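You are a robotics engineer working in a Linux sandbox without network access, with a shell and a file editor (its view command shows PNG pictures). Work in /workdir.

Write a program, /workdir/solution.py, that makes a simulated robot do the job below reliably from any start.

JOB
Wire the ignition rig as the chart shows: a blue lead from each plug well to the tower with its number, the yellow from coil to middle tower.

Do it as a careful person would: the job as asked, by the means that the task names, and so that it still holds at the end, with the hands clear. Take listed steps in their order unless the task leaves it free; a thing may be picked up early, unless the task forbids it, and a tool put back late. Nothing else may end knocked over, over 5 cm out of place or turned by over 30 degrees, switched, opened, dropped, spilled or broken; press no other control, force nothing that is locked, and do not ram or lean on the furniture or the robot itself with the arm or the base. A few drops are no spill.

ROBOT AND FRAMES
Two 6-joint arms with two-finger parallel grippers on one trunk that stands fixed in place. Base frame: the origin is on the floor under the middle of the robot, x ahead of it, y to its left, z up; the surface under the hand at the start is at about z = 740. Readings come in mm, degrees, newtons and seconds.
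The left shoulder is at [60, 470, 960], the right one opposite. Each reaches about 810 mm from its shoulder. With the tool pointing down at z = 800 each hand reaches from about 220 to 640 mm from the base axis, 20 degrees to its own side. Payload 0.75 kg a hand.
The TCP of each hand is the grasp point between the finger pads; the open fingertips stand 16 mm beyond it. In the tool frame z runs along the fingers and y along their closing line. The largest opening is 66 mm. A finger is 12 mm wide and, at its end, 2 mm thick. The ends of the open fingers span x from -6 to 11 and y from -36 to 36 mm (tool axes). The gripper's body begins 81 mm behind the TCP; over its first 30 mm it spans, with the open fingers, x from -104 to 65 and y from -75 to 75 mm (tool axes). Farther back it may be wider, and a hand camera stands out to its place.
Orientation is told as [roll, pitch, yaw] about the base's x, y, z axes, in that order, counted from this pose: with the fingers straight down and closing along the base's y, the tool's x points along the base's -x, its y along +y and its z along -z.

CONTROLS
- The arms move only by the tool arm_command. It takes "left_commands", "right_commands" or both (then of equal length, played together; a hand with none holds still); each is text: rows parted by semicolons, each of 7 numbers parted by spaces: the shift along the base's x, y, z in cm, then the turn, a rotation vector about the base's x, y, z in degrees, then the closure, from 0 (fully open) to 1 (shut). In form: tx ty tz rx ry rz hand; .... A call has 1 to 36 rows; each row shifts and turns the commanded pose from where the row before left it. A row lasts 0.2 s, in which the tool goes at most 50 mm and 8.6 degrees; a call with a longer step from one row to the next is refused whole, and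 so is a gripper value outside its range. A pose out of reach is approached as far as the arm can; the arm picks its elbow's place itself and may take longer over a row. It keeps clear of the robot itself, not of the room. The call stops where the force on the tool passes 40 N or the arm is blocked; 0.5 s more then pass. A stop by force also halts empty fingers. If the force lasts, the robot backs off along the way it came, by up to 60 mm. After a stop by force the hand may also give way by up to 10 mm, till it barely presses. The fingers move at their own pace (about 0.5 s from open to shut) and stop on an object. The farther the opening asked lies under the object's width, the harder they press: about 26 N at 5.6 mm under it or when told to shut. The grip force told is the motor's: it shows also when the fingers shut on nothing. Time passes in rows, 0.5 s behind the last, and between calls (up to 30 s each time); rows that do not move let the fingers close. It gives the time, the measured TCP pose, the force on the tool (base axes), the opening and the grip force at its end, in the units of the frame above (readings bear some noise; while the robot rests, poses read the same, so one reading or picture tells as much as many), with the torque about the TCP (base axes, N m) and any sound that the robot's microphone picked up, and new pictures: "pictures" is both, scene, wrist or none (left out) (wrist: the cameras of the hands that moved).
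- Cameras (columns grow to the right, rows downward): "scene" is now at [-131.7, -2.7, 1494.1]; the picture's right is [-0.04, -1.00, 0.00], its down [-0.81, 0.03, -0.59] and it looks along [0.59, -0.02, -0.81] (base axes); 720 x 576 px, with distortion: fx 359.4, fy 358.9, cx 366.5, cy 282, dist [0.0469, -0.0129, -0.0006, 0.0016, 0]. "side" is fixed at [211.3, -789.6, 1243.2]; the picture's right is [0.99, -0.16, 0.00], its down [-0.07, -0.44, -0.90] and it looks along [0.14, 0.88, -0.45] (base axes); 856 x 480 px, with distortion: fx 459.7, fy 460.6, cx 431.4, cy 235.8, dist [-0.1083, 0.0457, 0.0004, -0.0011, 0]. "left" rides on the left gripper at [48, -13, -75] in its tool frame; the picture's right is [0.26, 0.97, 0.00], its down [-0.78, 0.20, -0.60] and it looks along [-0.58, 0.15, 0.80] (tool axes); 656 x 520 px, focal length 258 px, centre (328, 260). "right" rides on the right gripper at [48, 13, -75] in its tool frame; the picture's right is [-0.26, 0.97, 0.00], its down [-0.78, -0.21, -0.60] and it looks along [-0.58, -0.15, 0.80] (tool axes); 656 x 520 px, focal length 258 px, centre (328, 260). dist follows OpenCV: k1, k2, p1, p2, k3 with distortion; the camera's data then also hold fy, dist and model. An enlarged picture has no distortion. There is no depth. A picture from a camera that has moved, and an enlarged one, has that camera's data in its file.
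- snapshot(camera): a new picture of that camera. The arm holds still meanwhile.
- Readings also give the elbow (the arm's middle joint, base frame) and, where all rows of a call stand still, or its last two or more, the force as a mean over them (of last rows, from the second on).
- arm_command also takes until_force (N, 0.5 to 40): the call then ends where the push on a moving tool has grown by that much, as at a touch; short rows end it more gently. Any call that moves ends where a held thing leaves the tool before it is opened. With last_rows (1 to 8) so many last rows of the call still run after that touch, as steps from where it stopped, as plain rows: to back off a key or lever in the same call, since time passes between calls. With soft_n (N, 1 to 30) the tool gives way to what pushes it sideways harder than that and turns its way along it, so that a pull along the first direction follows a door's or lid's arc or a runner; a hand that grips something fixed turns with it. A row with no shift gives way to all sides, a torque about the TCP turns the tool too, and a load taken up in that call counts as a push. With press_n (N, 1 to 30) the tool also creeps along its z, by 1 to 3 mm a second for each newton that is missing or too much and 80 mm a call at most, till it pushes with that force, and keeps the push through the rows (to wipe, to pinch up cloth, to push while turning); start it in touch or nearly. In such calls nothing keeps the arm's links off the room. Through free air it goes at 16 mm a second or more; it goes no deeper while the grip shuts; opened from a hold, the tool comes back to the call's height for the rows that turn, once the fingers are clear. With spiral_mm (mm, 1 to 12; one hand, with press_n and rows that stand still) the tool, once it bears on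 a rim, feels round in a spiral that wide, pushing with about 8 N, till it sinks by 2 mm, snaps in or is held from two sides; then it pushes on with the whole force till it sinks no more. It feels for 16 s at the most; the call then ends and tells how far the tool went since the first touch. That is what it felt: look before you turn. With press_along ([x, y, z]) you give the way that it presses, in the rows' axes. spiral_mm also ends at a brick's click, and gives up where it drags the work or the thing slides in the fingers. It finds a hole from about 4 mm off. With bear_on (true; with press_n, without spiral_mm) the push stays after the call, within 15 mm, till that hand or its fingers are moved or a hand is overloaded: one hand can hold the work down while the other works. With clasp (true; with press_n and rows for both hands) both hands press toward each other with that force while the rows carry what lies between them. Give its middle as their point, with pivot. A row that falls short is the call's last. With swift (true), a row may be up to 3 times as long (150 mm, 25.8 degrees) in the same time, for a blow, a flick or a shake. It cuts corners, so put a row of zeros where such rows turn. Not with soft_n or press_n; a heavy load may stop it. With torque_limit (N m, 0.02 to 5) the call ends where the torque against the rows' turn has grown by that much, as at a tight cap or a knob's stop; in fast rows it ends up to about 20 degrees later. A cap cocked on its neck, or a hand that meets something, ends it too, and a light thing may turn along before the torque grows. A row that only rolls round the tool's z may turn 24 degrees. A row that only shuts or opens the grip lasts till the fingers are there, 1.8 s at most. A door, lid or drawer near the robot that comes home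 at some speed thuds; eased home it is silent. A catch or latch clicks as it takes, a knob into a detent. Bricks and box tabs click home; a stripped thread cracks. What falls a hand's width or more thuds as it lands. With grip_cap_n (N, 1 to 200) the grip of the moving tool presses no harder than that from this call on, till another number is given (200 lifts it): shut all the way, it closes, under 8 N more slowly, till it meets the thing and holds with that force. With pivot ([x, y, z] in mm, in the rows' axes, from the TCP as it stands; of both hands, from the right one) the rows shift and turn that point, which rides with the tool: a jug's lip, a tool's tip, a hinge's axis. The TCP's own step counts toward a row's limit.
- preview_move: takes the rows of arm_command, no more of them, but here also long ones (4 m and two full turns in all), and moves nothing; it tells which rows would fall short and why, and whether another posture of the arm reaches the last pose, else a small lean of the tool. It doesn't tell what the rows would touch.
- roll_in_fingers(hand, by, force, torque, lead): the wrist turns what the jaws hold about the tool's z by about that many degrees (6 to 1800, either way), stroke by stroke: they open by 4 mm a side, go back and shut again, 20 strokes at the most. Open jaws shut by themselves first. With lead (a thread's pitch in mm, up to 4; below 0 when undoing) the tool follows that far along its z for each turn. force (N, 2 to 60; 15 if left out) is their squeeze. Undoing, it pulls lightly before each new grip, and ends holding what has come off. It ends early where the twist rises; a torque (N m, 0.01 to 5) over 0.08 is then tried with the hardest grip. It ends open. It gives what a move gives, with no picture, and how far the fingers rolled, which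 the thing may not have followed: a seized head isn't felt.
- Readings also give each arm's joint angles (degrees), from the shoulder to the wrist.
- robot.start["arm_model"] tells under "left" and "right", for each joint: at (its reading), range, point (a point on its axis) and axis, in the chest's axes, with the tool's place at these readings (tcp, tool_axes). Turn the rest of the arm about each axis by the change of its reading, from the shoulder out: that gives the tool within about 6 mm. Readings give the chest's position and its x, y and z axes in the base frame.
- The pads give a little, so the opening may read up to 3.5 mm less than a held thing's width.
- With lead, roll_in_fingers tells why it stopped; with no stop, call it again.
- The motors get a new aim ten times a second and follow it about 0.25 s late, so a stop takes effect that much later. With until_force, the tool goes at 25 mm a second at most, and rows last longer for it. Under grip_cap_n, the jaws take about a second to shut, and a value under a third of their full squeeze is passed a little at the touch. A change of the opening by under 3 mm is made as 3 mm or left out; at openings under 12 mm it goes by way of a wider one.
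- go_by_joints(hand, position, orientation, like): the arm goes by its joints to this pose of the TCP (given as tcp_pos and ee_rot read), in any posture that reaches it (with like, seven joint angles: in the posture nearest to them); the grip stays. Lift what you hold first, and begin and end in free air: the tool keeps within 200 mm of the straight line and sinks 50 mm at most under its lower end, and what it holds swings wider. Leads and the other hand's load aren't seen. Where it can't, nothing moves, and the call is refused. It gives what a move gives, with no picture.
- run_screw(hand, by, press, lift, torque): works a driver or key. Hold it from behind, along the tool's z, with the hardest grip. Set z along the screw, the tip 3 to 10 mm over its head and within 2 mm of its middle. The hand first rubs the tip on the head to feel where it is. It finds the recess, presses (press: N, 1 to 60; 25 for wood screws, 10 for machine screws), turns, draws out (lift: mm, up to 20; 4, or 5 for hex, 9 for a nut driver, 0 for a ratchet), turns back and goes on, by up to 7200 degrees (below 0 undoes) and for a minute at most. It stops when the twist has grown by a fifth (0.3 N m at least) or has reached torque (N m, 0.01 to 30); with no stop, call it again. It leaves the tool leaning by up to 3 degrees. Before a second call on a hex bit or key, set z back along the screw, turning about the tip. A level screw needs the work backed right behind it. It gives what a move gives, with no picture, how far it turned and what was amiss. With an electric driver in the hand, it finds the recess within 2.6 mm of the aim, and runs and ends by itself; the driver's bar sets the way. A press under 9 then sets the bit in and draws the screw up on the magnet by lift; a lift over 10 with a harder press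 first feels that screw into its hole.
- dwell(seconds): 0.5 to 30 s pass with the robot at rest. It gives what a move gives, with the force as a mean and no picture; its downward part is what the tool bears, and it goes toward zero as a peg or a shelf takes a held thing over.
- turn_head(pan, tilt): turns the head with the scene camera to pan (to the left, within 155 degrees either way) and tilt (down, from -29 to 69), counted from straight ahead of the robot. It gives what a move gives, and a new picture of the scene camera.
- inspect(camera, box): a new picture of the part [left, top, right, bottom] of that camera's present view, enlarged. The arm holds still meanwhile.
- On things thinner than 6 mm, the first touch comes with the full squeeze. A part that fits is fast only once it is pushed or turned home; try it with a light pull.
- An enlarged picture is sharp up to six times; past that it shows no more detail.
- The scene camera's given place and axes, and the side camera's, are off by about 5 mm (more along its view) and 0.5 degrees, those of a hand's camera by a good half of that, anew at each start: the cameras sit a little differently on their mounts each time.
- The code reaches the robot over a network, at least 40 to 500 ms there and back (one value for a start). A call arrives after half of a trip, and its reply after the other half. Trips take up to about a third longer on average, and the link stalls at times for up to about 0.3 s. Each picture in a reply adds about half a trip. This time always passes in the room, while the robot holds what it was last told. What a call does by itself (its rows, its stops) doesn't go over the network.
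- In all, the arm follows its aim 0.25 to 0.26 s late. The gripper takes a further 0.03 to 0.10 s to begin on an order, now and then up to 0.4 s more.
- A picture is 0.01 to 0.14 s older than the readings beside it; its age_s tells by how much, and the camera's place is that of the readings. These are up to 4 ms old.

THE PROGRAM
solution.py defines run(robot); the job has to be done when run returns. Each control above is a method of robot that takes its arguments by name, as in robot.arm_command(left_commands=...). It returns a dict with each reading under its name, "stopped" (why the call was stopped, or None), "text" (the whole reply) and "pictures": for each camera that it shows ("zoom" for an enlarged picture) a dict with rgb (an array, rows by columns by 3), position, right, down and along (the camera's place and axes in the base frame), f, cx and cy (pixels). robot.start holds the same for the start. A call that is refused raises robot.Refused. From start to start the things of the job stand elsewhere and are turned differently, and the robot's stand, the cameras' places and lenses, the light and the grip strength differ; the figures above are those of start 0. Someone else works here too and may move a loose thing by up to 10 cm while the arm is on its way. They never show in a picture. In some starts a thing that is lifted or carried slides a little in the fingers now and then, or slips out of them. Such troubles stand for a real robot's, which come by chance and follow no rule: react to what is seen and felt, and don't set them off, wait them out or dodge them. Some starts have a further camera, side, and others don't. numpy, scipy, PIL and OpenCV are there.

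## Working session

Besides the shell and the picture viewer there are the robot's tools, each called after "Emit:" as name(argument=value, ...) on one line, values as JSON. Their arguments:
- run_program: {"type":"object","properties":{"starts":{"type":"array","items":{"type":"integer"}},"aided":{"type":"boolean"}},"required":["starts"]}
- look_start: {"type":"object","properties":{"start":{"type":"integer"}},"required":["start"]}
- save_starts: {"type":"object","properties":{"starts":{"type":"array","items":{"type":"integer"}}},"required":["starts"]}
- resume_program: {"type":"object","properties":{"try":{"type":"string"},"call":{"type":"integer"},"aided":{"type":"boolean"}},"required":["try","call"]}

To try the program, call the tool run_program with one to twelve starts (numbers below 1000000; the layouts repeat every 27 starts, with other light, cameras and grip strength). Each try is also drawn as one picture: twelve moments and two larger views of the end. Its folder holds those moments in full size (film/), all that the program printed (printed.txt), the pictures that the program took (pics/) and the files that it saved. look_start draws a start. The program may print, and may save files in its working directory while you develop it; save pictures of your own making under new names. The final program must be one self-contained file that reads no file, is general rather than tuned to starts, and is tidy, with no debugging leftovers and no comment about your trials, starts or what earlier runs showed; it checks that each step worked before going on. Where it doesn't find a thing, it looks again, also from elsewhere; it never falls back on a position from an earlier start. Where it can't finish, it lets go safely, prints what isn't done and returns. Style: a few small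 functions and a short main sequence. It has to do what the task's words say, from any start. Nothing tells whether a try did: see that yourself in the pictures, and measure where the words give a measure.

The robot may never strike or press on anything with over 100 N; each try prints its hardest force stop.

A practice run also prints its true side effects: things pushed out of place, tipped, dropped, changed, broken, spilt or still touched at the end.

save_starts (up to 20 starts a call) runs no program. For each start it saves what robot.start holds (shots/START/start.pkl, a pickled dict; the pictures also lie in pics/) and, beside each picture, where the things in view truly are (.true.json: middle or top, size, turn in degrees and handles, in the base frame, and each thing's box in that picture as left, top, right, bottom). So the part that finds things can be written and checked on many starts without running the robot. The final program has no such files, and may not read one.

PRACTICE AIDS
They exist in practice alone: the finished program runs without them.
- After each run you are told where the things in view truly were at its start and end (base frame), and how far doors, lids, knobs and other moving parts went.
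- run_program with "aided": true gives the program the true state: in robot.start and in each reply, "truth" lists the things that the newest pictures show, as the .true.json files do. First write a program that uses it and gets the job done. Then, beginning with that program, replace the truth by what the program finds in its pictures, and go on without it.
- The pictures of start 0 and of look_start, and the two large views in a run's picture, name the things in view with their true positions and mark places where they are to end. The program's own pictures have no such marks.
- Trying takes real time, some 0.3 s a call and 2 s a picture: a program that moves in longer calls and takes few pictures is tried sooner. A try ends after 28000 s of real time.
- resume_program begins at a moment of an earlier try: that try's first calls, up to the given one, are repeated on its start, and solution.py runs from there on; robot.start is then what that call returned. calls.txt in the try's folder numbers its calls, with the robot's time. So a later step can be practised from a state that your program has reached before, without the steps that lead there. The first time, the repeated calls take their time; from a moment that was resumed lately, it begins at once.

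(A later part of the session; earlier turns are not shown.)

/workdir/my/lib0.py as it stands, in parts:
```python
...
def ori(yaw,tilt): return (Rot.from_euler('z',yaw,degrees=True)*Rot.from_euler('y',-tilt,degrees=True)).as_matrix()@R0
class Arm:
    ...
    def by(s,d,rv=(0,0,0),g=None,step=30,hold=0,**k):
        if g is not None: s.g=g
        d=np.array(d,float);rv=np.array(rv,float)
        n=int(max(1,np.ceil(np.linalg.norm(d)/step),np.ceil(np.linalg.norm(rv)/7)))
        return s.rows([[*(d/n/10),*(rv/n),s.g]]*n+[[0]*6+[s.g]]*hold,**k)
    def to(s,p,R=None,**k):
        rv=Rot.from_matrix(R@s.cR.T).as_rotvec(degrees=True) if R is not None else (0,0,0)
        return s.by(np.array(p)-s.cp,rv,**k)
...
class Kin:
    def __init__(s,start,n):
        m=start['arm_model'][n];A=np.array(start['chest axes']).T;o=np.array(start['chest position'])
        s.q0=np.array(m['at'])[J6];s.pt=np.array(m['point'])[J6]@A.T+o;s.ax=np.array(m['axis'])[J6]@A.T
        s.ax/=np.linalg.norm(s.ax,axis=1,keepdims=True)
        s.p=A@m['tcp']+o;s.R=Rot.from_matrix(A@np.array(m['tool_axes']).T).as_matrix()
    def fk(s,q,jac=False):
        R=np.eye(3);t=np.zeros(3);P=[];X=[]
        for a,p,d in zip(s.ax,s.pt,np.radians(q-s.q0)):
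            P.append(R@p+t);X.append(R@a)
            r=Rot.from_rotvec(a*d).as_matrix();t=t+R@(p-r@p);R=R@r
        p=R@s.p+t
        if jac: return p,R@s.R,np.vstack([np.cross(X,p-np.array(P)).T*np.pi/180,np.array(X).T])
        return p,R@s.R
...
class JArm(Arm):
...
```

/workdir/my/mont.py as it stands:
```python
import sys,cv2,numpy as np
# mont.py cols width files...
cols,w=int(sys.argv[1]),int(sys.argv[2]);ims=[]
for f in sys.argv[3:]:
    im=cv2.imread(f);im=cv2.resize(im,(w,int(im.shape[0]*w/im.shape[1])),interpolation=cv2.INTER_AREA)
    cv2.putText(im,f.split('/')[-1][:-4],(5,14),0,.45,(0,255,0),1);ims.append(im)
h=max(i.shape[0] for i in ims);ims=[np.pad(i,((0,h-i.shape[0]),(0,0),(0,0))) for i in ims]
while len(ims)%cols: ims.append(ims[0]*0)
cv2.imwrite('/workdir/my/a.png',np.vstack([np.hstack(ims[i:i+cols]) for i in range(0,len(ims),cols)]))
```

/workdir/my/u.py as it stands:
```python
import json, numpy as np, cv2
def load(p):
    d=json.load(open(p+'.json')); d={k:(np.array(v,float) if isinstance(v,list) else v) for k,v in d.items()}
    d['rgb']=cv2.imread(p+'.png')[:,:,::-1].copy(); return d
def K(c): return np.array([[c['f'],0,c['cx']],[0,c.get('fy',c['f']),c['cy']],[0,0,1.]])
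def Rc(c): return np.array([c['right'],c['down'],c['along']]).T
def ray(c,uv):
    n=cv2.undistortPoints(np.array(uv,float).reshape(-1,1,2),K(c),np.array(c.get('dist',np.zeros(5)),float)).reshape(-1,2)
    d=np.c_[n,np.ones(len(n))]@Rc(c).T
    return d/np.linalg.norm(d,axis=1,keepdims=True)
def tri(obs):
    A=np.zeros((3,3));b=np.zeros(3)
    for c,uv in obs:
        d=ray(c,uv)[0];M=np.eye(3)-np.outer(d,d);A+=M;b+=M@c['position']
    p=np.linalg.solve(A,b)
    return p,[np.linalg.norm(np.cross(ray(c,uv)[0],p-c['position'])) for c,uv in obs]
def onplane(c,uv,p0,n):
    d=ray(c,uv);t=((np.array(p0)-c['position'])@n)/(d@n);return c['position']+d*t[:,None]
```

View /workdir/my/a.png

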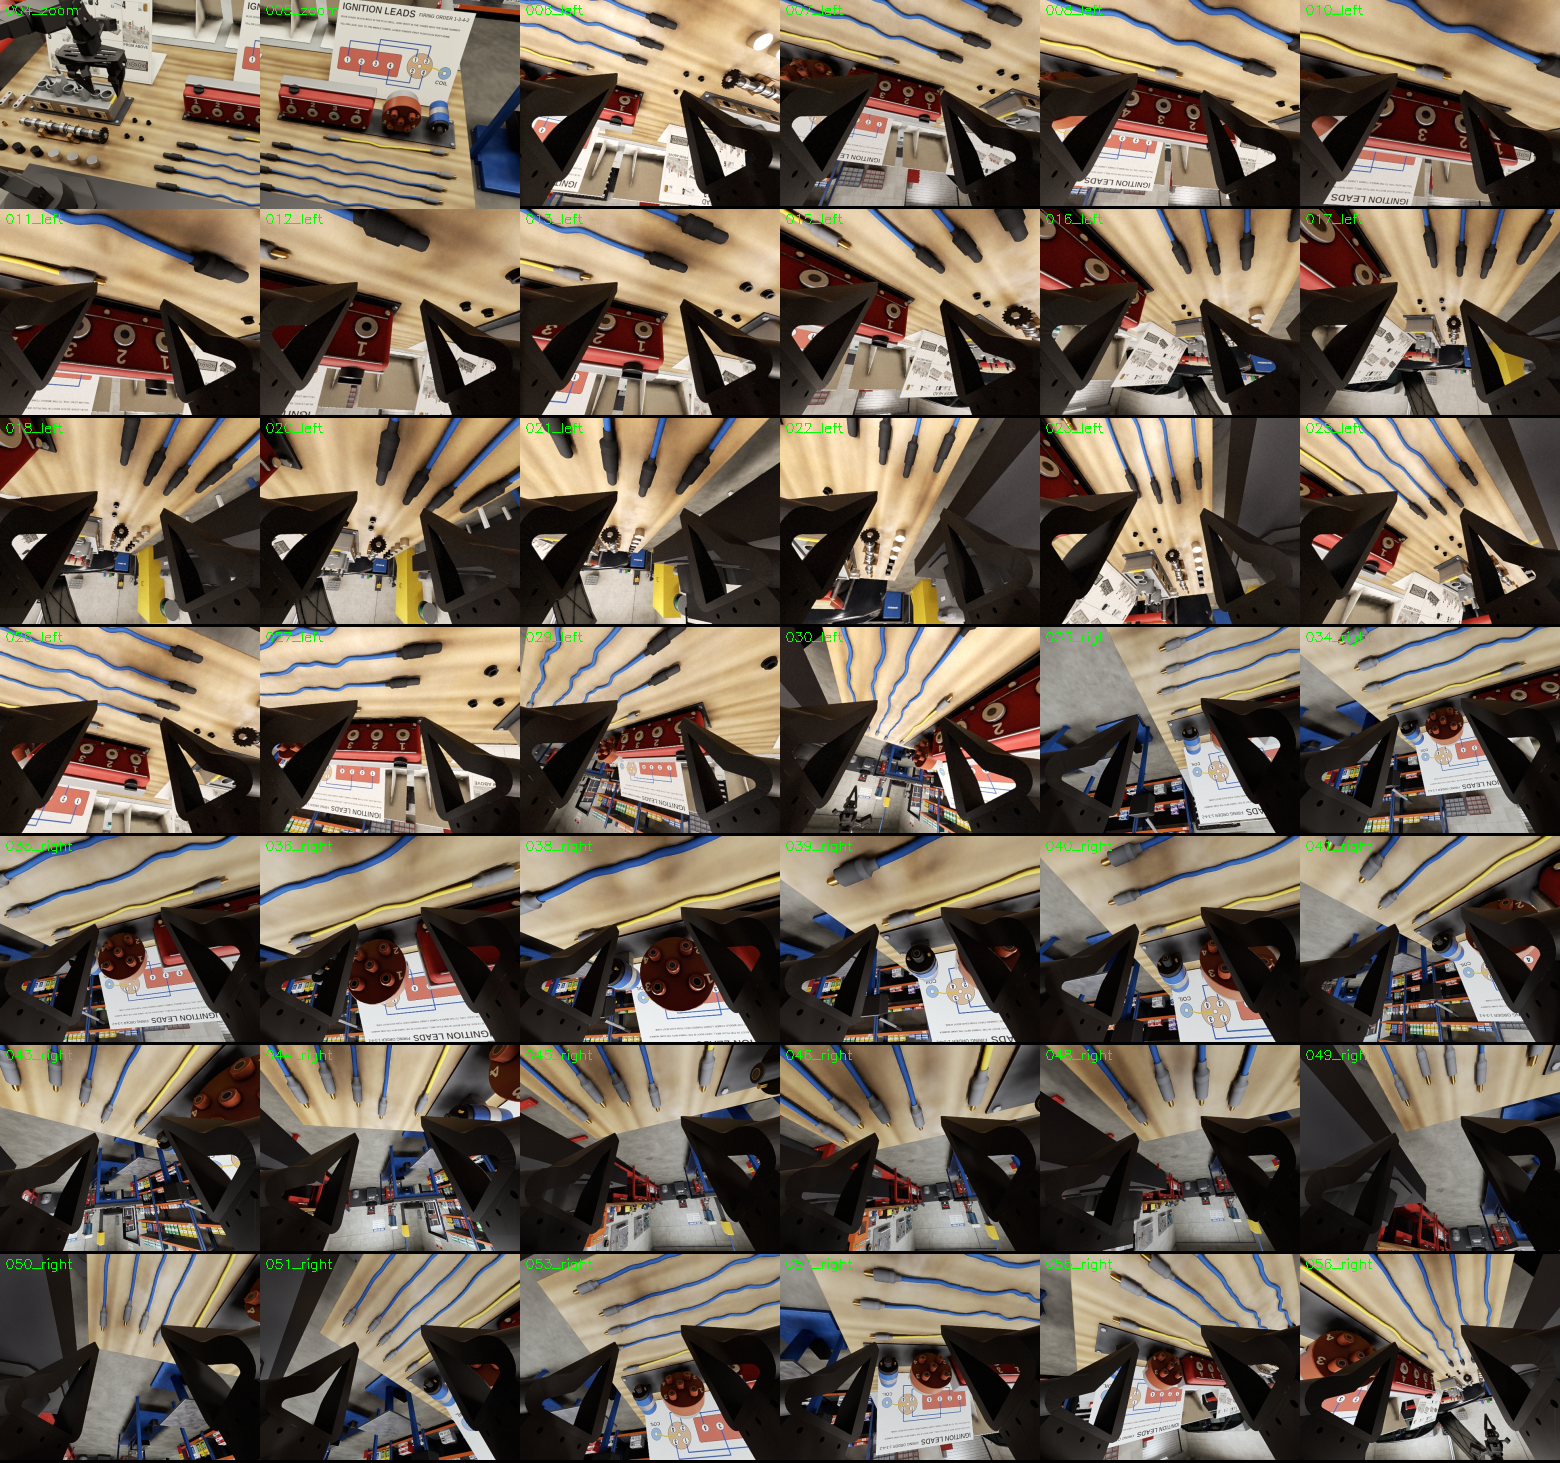

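```bash
cd /workdir/my; cat > ba.py <<'EOF'
import sys,pickle,numpy as np,cv2
from lib0 import *
from u import *
from scipy.optimize import least_squares
S=pickle.load(open(f'../runs/005_start{sys.argv[1]}/sweep.pkl','rb'))
for n in ('left','right'):
    D=[d for d in S['D'] if d['n']==n];k=Kin(S['start'],n)
    G=[cv2.cvtColor(d['pic']['rgb'],cv2.COLOR_RGB2GRAY) for d in D]
    mask=cv2.erode((np.percentile(G,85,axis=0)>70).astype(np.uint8),np.ones((9,9)))
    sift=cv2.SIFT_create(contrastThreshold=.012,enable_precise_upscale=True);F=[sift.detectAndCompute(g,mask) for g in G]
    U=[np.c_[(np.array([p.pt for p in f[0]])+.5-[328,260])/D[0]['pic']['f'],np.ones(len(f[0]))] for f in F]
    U=[u/np.linalg.norm(u,axis=1,keepdims=True) for u in U]
    M=[]
    for i in range(len(D)):
        for j in range(i):
            m=[a for a,b in cv2.BFMatcher().knnMatch(F[i][1],F[j][1],k=2) if a.distance<.7*b.distance]
            if len(m)<15: continue
            a=U[i][[x.queryIdx for x in m]];b=U[j][[x.trainIdx for x in m]]
            E,inl=cv2.findEssentialMat(a[:,:2]/a[:,2:],b[:,:2]/b[:,2:],np.eye(3),cv2.RANSAC,.999,.004);inl=inl.ravel()>0
            if inl.sum()>12: M+=[(i,j,x,y) for x,y in zip(a[inl],b[inl])]
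    I,Jx,A,B=[np.array(x) for x in zip(*M)]
    P0=np.array([d['pic']['position'] for d in D]);C0=np.array([Rot.from_matrix(Rc(d['pic'])).as_matrix() for d in D])
    def epi(P,C):
        a=np.einsum('nij,nj->ni',C[I],A);b=np.einsum('nij,nj->ni',C[Jx],B);t=P[I]-P[Jx]
        return 258*np.sum(np.cross(a,b)*t,1)/np.sqrt(np.sum(np.cross(t,a)**2+np.cross(t,b)**2,1))/.3
    def free(x):
        x=x.reshape(-1,6);return P0+x[:,:3],Rot.from_rotvec(x[:,3:],degrees=True).as_matrix()@C0
    rob=lambda e,c:np.sign(e)*c*np.sqrt(np.log1p((e/c)**2))
    x=np.zeros(6*len(D))
    for c in (20,2): x=least_squares(lambda x:np.r_[rob(epi(*free(x)),c),x/5],x,max_nfev=15).x
    P,C=free(x);print(n,len(M),'free med',np.median(abs(epi(P,C)))*.3,'f',D[0]['pic']['f'])
    def model(y):
        P=[];C=[]
        for d,p0,c0 in zip(D,P0,C0):
            p,R,J=k.fk(d['q'],True);g=(J[2]*57.3+np.cross(J[3:].T,-100*R[:,2])[:,2])/[1,400,300,100,100,1]
            p1,R1=k.fk(d['q']+y[:6]+y[6:12]*g);dR=R1@R.T
            P.append(p1+dR@(p0-p)+R1@y[12:15]);C.append(dR@c0@Rot.from_rotvec(y[15:18],degrees=True).as_matrix())
        return np.array(P),np.array(C)
    y=np.zeros(18)
    for c in (20,2): y=least_squares(lambda y:np.r_[rob(epi(*model(y)),c),y/np.repeat([1,3,1,1,3,.3],3)],y,max_nfev=20).x
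    Pm,Cm=model(y);print('model med',np.median(abs(epi(Pm,Cm)))*.3,y[:6],y[6:12],y[12:])
    if len(sys.argv)>2:
      for i,d in enumerate(D):
        t=lambda P,C:P[i]+C[i]@C0[i].T@(d['p']-P0[i])-d['p']
        print(i,((I==i)|(Jx==i)).sum(),'rot tool',d['R'].T@x.reshape(-1,6)[i,3:],'tcp',t(P,C),'| model tcp',t(Pm,Cm),'drot',Rot.from_matrix(Cm[i]@C[i].T).as_rotvec(degrees=True))
EOF
python3 ba.py 3 v; python3 ba.py 2; python3 ba.py 6
```

```text
left 2541 free med 0.33319988464425093 f 258.2
model med 0.30660963043544925 [-0.  -0.2 -0.7  2.9  0.9 -1.1] [ 0.   0.1 -0.2  0.5  0.3  3.1] [ 2.3 -0.9 -3.2 -0.2 -0.3  0. ]
0 280 rot tool [ 0.2 -0.2 -0.3] tcp [-2.8 -4.9 -6.3] | model tcp [-8.4 -7.3  6.7] drot [-1.7  1.7 -0.5]
1 309 rot tool [-0.1  3.8  0.2] tcp [4.6 4.  0.8] | model tcp [-9.5 -3.2  4.5] drot [-0.9 -2.   0.2]
2 302 rot tool [-1.8  2.8 -0.1] tcp [ 3.1  1.5 -4.8] | model tcp [-8.6 -3.6  5.2] drot [-2.4 -1.2 -0.5]
3 243 rot tool [-1.4  2.5 -0.2] tcp [ 2.4  3.1 -5.1] | model tcp [-7.9 -4.   5.6] drot [-2.1 -1.1 -0.3]
4 175 rot tool [-1.2  2.3 -0.4] tcp [ 3.7  4.8 -3.3] | model tcp [-6.4 -3.9  5.5] drot [-1.9 -1.2 -0.1]
5 128 rot tool [-2.1  1.1 -0.8] tcp [ 4.8  4.7 -0.6] | model tcp [-4.4 -3.5  5.3] drot [-2.5 -0.5 -0.5]
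6 273 rot tool [-0.3  0.4 -0.8] tcp [ 3.2 -0.2 -2.4] | model tcp [-6.5 -7.1  7.2] drot [-1.9  0.8 -0.4]
7 338 rot tool [-0.7  0.5 -0.3] tcp [ 0.3  2.1 -5.3] | model tcp [-7.6 -4.9  4.5] drot [-1.2  0.8  0.1]
8 283 rot tool [-0.5 -0.  -0.1] tcp [ 0.5  0.4 -7.6] | model tcp [-7.9 -6.2  4.4] drot [-1.2  1.5  0.1]
9 279 rot tool [-0.1  0.1  0.4] tcp [-1.5  1.  -7.6] | model tcp [-7.2 -7.4  4.7] drot [-1.   1.7  0.6]
10 212 rot tool [-0.2  0.3  0.4] tcp [-4.2 -4.1 -3.1] | model tcp [-5.5 -8.7  5.4] drot [-1.   1.7  0.6]
11 173 rot tool [-0.6 -0.   0.2] tcp [-2.1 -1.7  2.7] | model tcp [-4.9 -8.8  5.5] drot [-1.2  1.2  0.5]
12 131 rot tool [-0.5  0.5  1.1] tcp [-15.4 -10.6  41.2] | model tcp [-5.6 -8.1  5.3] drot [-0.3  1.1  1.5]
13 98 rot tool [3.5 2.2 0. ] tcp [-10.5  -2.2  -8. ] | model tcp [-4.3 -8.8  6.8] drot [0.7 5.  0.6]
14 250 rot tool [4.1 0.5 0.6] tcp [-11.2   5.9 -10.1] | model tcp [-6.1 -8.6  8. ] drot [0.8 5.  0.6]
15 376 rot tool [ 0.2  0.5 -0.1] tcp [-1.3 -2.7 -3.6] | model tcp [-7.8 -8.   8.4] drot [-1.3  1.3 -0.2]
16 403 rot tool [0.5 0.  0. ] tcp [-3.2 -2.1 -5.7] | model tcp [-8.9 -7.1  8.8] drot [-1.4  1.8 -0.2]
17 318 rot tool [ 1.4  2.4 -0.7] tcp [7.  2.4 2. ] | model tcp [-6.7 -4.5  6.2] drot [-1.2 -1.6  0.2]
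18 237 rot tool [ 1.5  1.  -0.9] tcp [9.5 2.3 3.5] | model tcp [-4.2 -4.4  7.7] drot [-1.7 -1.2  0.1]
19 274 rot tool [-0.2 -0.  -0.8] tcp [ 4.6  0.9 -1.4] | model tcp [-3.8 -4.   9.6] drot [-2.3  0.9 -0.7]
right 3384 free med 0.17763756299611586 f 258.2
model med 0.2300743429986445 [ 0.  -1.2  0.9  2.   0.6  0.2] [-0.  -0.1  0.3 -0.  -0.5  0.7] [-4.5 -2.3 -4.6  0.1 -0.2  0.1]
0 280 rot tool [0.5 3.  2.8] tcp [-5.2 -2.8 -8.7] | model tcp [-4.8 -1.9  7.2] drot [ 1.3 -1.5  1.6]
1 466 rot tool [1.8 3.2 2.7] tcp [ -2.5 -13.6  -9.4] | model tcp [-5.  -5.8  7.9] drot [ 1.3 -1.5  1.7]
2 381 rot tool [1.9 3.1 2.7] tcp [ -4.5 -18.5  -7.1] | model tcp [-4.2 -5.   9.3] drot [ 1.4 -1.6  1.6]
3 291 rot tool [2.  3.1 2.8] tcp [ -7.3 -20.   -5.2] | model tcp [-3.8 -4.3  9.8] drot [ 1.5 -1.6  1.7]
4 167 rot tool [2.1 2.9 3. ] tcp [ -8.2 -16.6  -4.5] | model tcp [-3.3 -4.7  9.6] drot [ 1.4 -1.6  1.6]
5 326 rot tool [2.1 2.4 3.2] tcp [ -9.1 -12.9  -3.6] | model tcp [-3.1 -5.   9.1] drot [ 1.4 -1.5  1.6]
6 289 rot tool [1.  2.9 3.1] tcp [ -9.  -10.6  -4.9] | model tcp [-3.4 -2.1  9.1] drot [ 1.5 -1.6  1.6]
7 364 rot tool [2.6 2.7 2.5] tcp [ -7.2 -13.8  -6.5] | model tcp [-5.8 -5.3  8.4] drot [ 1.2 -1.6  1.6]
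8 403 rot tool [3.5 2.  1.9] tcp [ 2.8 21.2  8. ] | model tcp [-8.  -4.7  8.5] drot [ 1.3 -1.7  1.5]
9 485 rot tool [3.7 1.2 1.4] tcp [-15.4  28.1   9.5] | model tcp [-9.4 -3.2  8.9] drot [ 1.3 -1.7  1.3]
10 594 rot tool [4.  0.2 1.3] tcp [ 1.9 31.1 25.6] | model tcp [-10.4  -0.9   9.6] drot [ 1.  -1.9  1.3]
11 617 rot tool [4.1 0.1 1.5] tcp [-0.1 -1.6 -0.2] | model tcp [-10.2  -0.9   9.9] drot [ 1.  -2.   1.4]
12 456 rot tool [ 4.3 -0.1  1.8] tcp [-5.2  5.4  9.4] | model tcp [-10.4  -2.1   9.6] drot [ 1.  -1.9  1.7]
13 314 rot tool [ 3.8 -0.2  2.7] tcp [-2.4  2.9  2.4] | model tcp [-10.6  -2.9   7.6] drot [ 1.4 -2.2  1.6]
14 287 rot tool [2.9 1.  2.9] tcp [-10.1  -5.1 -12.6] | model tcp [-8.3 -4.5  7.9] drot [ 1.6 -1.4  1.6]
15 293 rot tool [1.7 2.4 2.9] tcp [ -0.6 -15.2 -12.2] | model tcp [-5.7 -4.3  8.4] drot [ 1.3 -1.3  1.7]
16 322 rot tool [0.6 3.2 2.7] tcp [-3.6 -8.7 -7.1] | model tcp [-3.8 -2.4  9. ] drot [ 1.5 -1.5  1.5]
17 266 rot tool [0.1 2.8 3.5] tcp [-5.9 -6.1 -5.5] | model tcp [-3.2 -2.3  8. ] drot [ 1.2 -1.6  1.6]
18 69 rot tool [1.  2.6 5.3] tcp [-6.8 -3.6 -1.4] | model tcp [-2.6  0.8  9.1] drot [ 2.6 -1.4  3.7]
19 98 rot tool [-2.   1.7  5.7] tcp [12.6  4.7 -6.3] | model tcp [-2.7  2.8 11.6] drot [ 2.3 -3.1  2.9]
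left 3683 free med 0.1940325563428238 f 258.2
model med 0.22328951983459858 [-0.  -0.3  0.4 -3.1 -0.1  1.3] [ 0.  -0.   0.1  0.2  0.4  2.4] [ 1.4  0.5 -3.5 -0.1 -0.1 -0. ]
right 4050 free med 0.190342282757638 f 258.2
model med 0.21232478939960078 [ 0.   0.4 -0.  -1.7 -1.8 -1.8] [ 0.   0.2 -0.1 -0.   0.2  0.8] [ 0.4 -1.7 -0.3  0.  -0.4 -0.3]
left 4194 free med 0.27793479647317093 f 258.2
model med 0.29241692344030495 [ 0.  -0.6  0.   1.2  0.5  0.8] [ 0.  -0.   0.2  0.3  0.6  4.4] [-3.6  0.6 -2.3 -0.   0.4 -0. ]
right 3822 free med 0.20997098116951401 f 258.2
model med 0.25050347461591715 [-0.  -0.5  1.  -1.5  0.1 -4.1] [-0.   0.1  0.1  0.1  0.3 -0.8] [ 0.2  0.2 -6.7  0.3 -0.  -0.2]
```

```bash
cd /workdir
cat my/lib0.py - > solution.py <<'EOF'
def zoom(robot,A,p,z):
    c=A.last['pictures'][A.n];d=np.array(p)-c['position'];u=328+258*(d@c['right'])/(d@c['along']);v=260+258*(d@c['down'])/(d@c['along'])
    w,h=328/z,260/z;u=np.clip(u,w,656-w);v=np.clip(v,h,520-h)
    return robot.inspect(camera=A.n,box=[int(u-w),int(v-h),int(u+w),int(v+h)])
def run(robot):
    R=JArm(robot,'right');L=JArm(robot,'left');D=[]
    L.to([330,253,900],ori(0,-10),pictures='wrist');zoom(robot,L,[337,253,749],5)
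    R.to([330,-251,900],ori(0,-10),pictures='wrist');zoom(robot,R,[335,-251,749],5)
    R.to([330,-400,1000],ori(0,0))
    L.to([470,120,1030],ori(0,15),pictures='wrist');zoom(robot,L,[520,120,800],2)
    L.to([450,60,1120],ori(0,15),pictures='wrist')
    L.to([400,60,1100],ori(0,5),pictures='wrist')
    L.to([330,120,830],ori(0,55),pictures='wrist');zoom(robot,L,[500,120,800],2)
    L.to([330,400,1000],ori(0,0))
    R.to([500,-170,1000],ori(0,10),pictures='wrist');zoom(robot,R,[530,-170,800],2)
    R.to([350,-170,870],ori(0,55),pictures='wrist');zoom(robot,R,[500,-170,810],2)
    R.to([350,-170,950],ori(90,55),pictures='wrist')
    L.to([350,100,850],ori(0,0),g=.6)
    R.by([0,0,0],pictures='wrist');zoom(robot,R,[350,100,920],3)
    L.to([350,100,850],ori(90,0),g=.6)
    R.by([0,0,0],pictures='wrist');zoom(robot,R,[350,100,920],3)
    for x in (240,225,210):
      for lean in (0,10):
        Q=Rot.from_euler('y',lean,degrees=True).as_matrix()@ori(90,25)
        rv=Rot.from_matrix(Q@L.cR.T).as_rotvec(degrees=True);d=(np.array([x,240,800])-L.cp)/10
        r=robot.preview_move(left_commands='%f %f %f %f %f %f .6;0 0 -4.3 0 0 0 .6'%(*d,*rv));print(x,lean,list(r),r['text'][:300])
EOF
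```

```text
(no output)
```

Emit:
run_program(starts=[30])

```text
start 30: the program ran to its end; ended at 37 s after 29 calls; force stops 0; side effects: none; picture: runs/006_start30/film.png
truly, at the start (base frame, mm): ignition lead middle [234.0, -16.0, 745.0]; plug boot middle [232.0, 239.0, 749.0], turned -176.0 degrees; tower boot middle [236.0, -265.0, 748.0], turned 0.0 degrees; ignition lead middle [290.0, 10.0, 745.0]; plug boot middle [288.0, 265.0, 749.0], turned -176.0 degrees; tower boot middle [291.0, -239.0, 748.0], turned 0.0 degrees; ignition lead middle [336.0, -2.0, 745.0]; plug boot middle [337.0, 253.0, 749.0], turned -176.0 degrees; tower boot middle [335.0, -251.0, 748.0], turned -1.0 degrees; ignition lead middle [386.0, -31.0, 745.0]; plug boot middle [387.0, 224.0, 749.0], turned -177.0 degrees; tower boot middle [384.0, -280.0, 748.0], turned -1.0 degrees; coil lead middle [460.0, -93.0, 745.0]; tower boot middle [454.0, 76.0, 748.0], turned 2.0 degrees; tower boot middle [466.0, -263.0, 748.0], turned -178.0 degrees; flange nut middle [385.0, 380.0, 746.0], turned -90.0 degrees
truly, at the end (base frame, mm): ignition lead middle [234.0, -16.0, 745.0]; plug boot middle [232.0, 239.0, 749.0], turned -176.0 degrees; tower boot middle [236.0, -265.0, 748.0], turned 0.0 degrees; ignition lead middle [290.0, 10.0, 745.0]; plug boot middle [288.0, 265.0, 749.0], turned -176.0 degrees; tower boot middle [291.0, -239.0, 748.0], turned 0.0 degrees; ignition lead middle [336.0, -2.0, 745.0]; plug boot middle [337.0, 253.0, 749.0], turned -176.0 degrees; tower boot middle [335.0, -251.0, 748.0], turned -1.0 degrees; ignition lead middle [386.0, -31.0, 745.0]; plug boot middle [387.0, 224.0, 749.0], turned -177.0 degrees; tower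 boot middle [384.0, -280.0, 748.0], turned -1.0 degrees; coil lead middle [460.0, -93.0, 745.0]; tower boot middle [454.0, 76.0, 748.0], turned 2.0 degrees; tower boot middle [466.0, -263.0, 748.0], turned -178.0 degrees; flange nut middle [385.0, 380.0, 746.0], turned -90.0 degrees
240 0 ['stopped', 'text', 'left hand would fall short', 'pictures'] left hand would fall short: row 1, 2 (row 1: the arm would meet the robot's body; short by 10.0 mm and 1.0 degrees; no clear posture reaches the last pose from here; it does with the tool turned by [-11.0, 10.0, 4.0] degrees about the base axes)
240 10 ['stopped', 'text', 'every row is in reach', 'pictures'] every row is in reach
225 0 ['stopped', 'text', 'left hand would fall short', 'pictures'] left hand would fall short: row 1, 2 (row 1: the arm would meet the robot's body; short by 25.0 mm and 3.0 degrees; no clear posture reaches the last pose from here; it does with the tool turned by [0.0, 14.0, 7.0] degrees about the base axes)
225 10 ['stopped', 'text', 'left hand would fall short', 'pictures'] left hand would fall short: row 2 (row 2: the arm would meet the robot's body; short by 43.0 mm and 0.0 degrees; no clear posture reaches the last pose from here; it does with the tool turned by [-10.0, 10.0, 6.0] degrees about the base axes)
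210 0 ['stopped', 'text', 'left hand would fall short', 'pictures'] left hand would fall short: row 1, 2 (row 1: the arm would meet the robot's body; short by 28.0 mm and 3.0 degrees; no clear posture reaches the last pose from here; it does with the tool turned by [0.0, 27.0, 13.0] degrees about the base axes)
210 10 ['stopped', 'text', 'left hand would fall short', 'pictures'] left hand would fall short: row 2 (row 2: the arm would meet the robot's body; short by 44.0 mm and 0.0 degrees; no clear posture reaches the last pose from here; it does with the tool turned by [-19.0, 19.0, 12.0] degrees about the base axes)
```

```bash
cd /workdir; python3 my/mont.py 5 310 $(ls runs/006_start30/pics/*.png | grep -v 000_ | grep -v scene | head -42)
```

```text
(no output)
```

View /workdir/my/a.png

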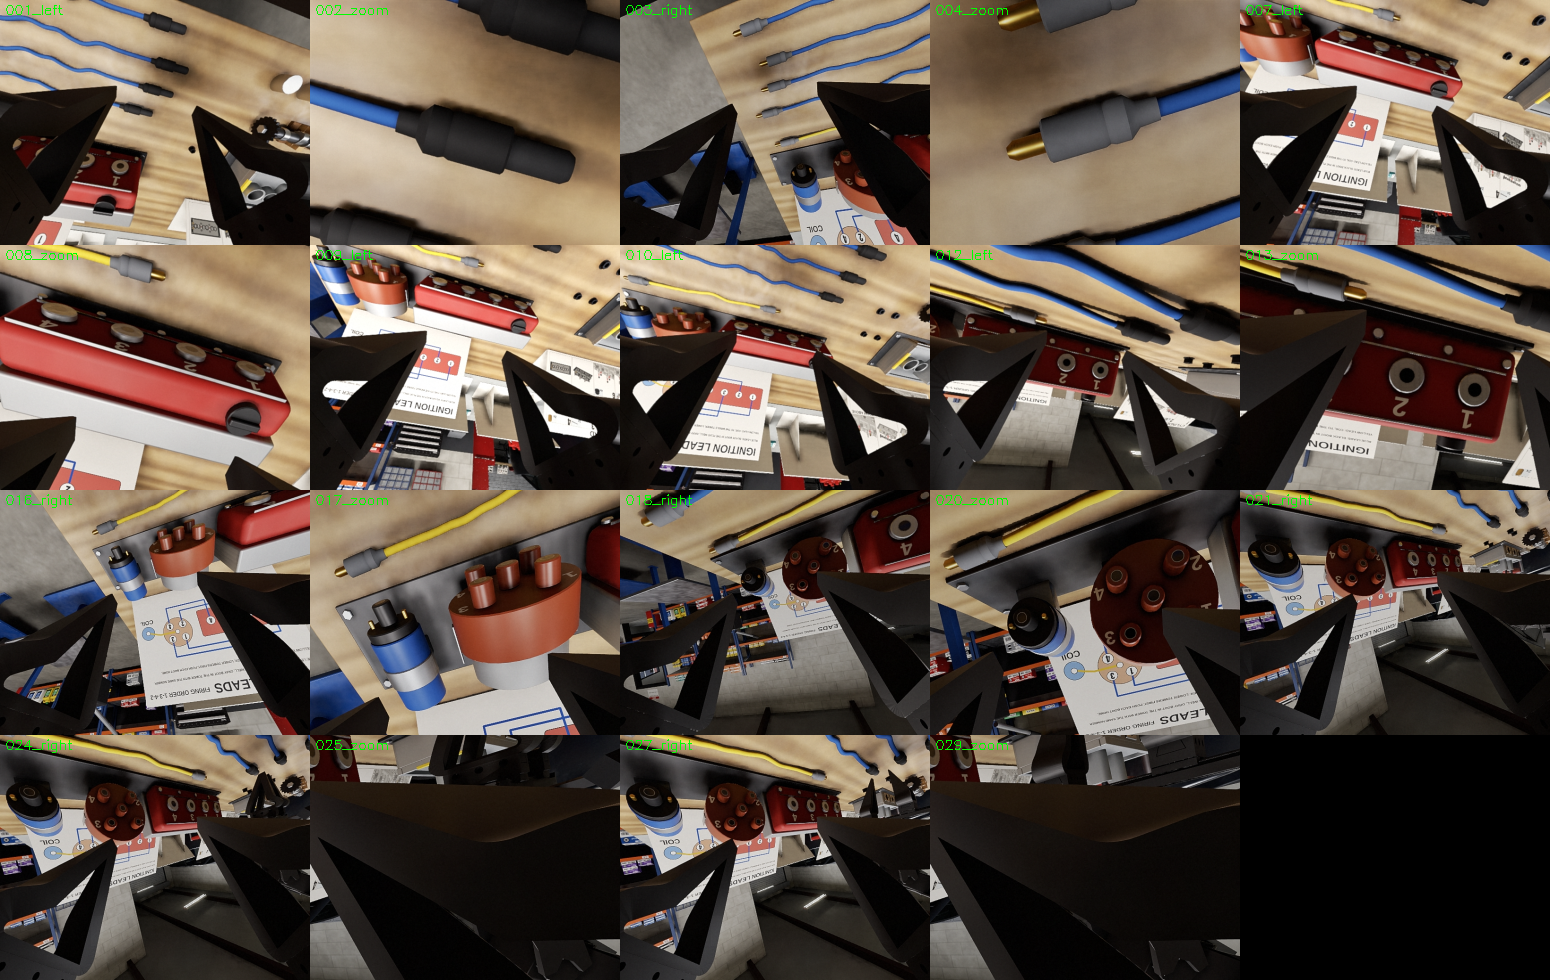

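```bash
cd /workdir/my; cat >> u.py <<'EOF'
def proj(c,P):
    d=(np.array(P,float)-c['position'])@Rc(c);return d[...,:2]/d[...,2:]*c['f']+[c['cx']-.5,c['cy']-.5]
def rect(c,o,a,b,W,H,s,grid=5,gam=.6):
    u,v=np.meshgrid(np.arange(-W*s,W*s)/s,np.arange(-H*s,H*s)/s);m=proj(c,np.array(o)+u[...,None]*a+v[...,None]*b).astype(np.float32)
    im=cv2.remap(c['rgb'][:,:,::-1].copy(),m[...,0],m[...,1],cv2.INTER_CUBIC);im=(255*(im/255.)**gam).astype(np.uint8);g=im.copy()
    for x in range(-W,W,grid): g[:,int((x+W)*s)]=(0,255,0);cv2.putText(im,str(x),(int((x+W)*s)+1,10),0,.35,(255,0,0),1)
    for y in range(-H,H,grid): g[int((y+H)*s)]=(0,255,0);cv2.putText(im,str(y),(1,int((y+H)*s)),0,.35,(255,0,0),1)
    return cv2.addWeighted(im,.75,g,.25,0)
EOF
python3 -c "
from u import *
P='../runs/006_start30/pics/'
X,Y,Z=np.eye(3)
a=rect(load(P+'002_zoom'),[340,253,749],Y,X,50,20,14);b=rect(load(P+'004_zoom'),[335,-251,749],-Y,X,50,20,14)
s=load('../runs/002_start0/pics/003_zoom');t=load('../runs/002_start0/pics/004_zoom')
cv2.imwrite('a.png',np.vstack([a,b,rect(s,[493,-125,816],-Y,-Z,140,60,5,10)[:,:],rect(t,[493,116,800],-Y,-Z,175,80,4,10)[:560]]))
"
```

```text
(no output)
```

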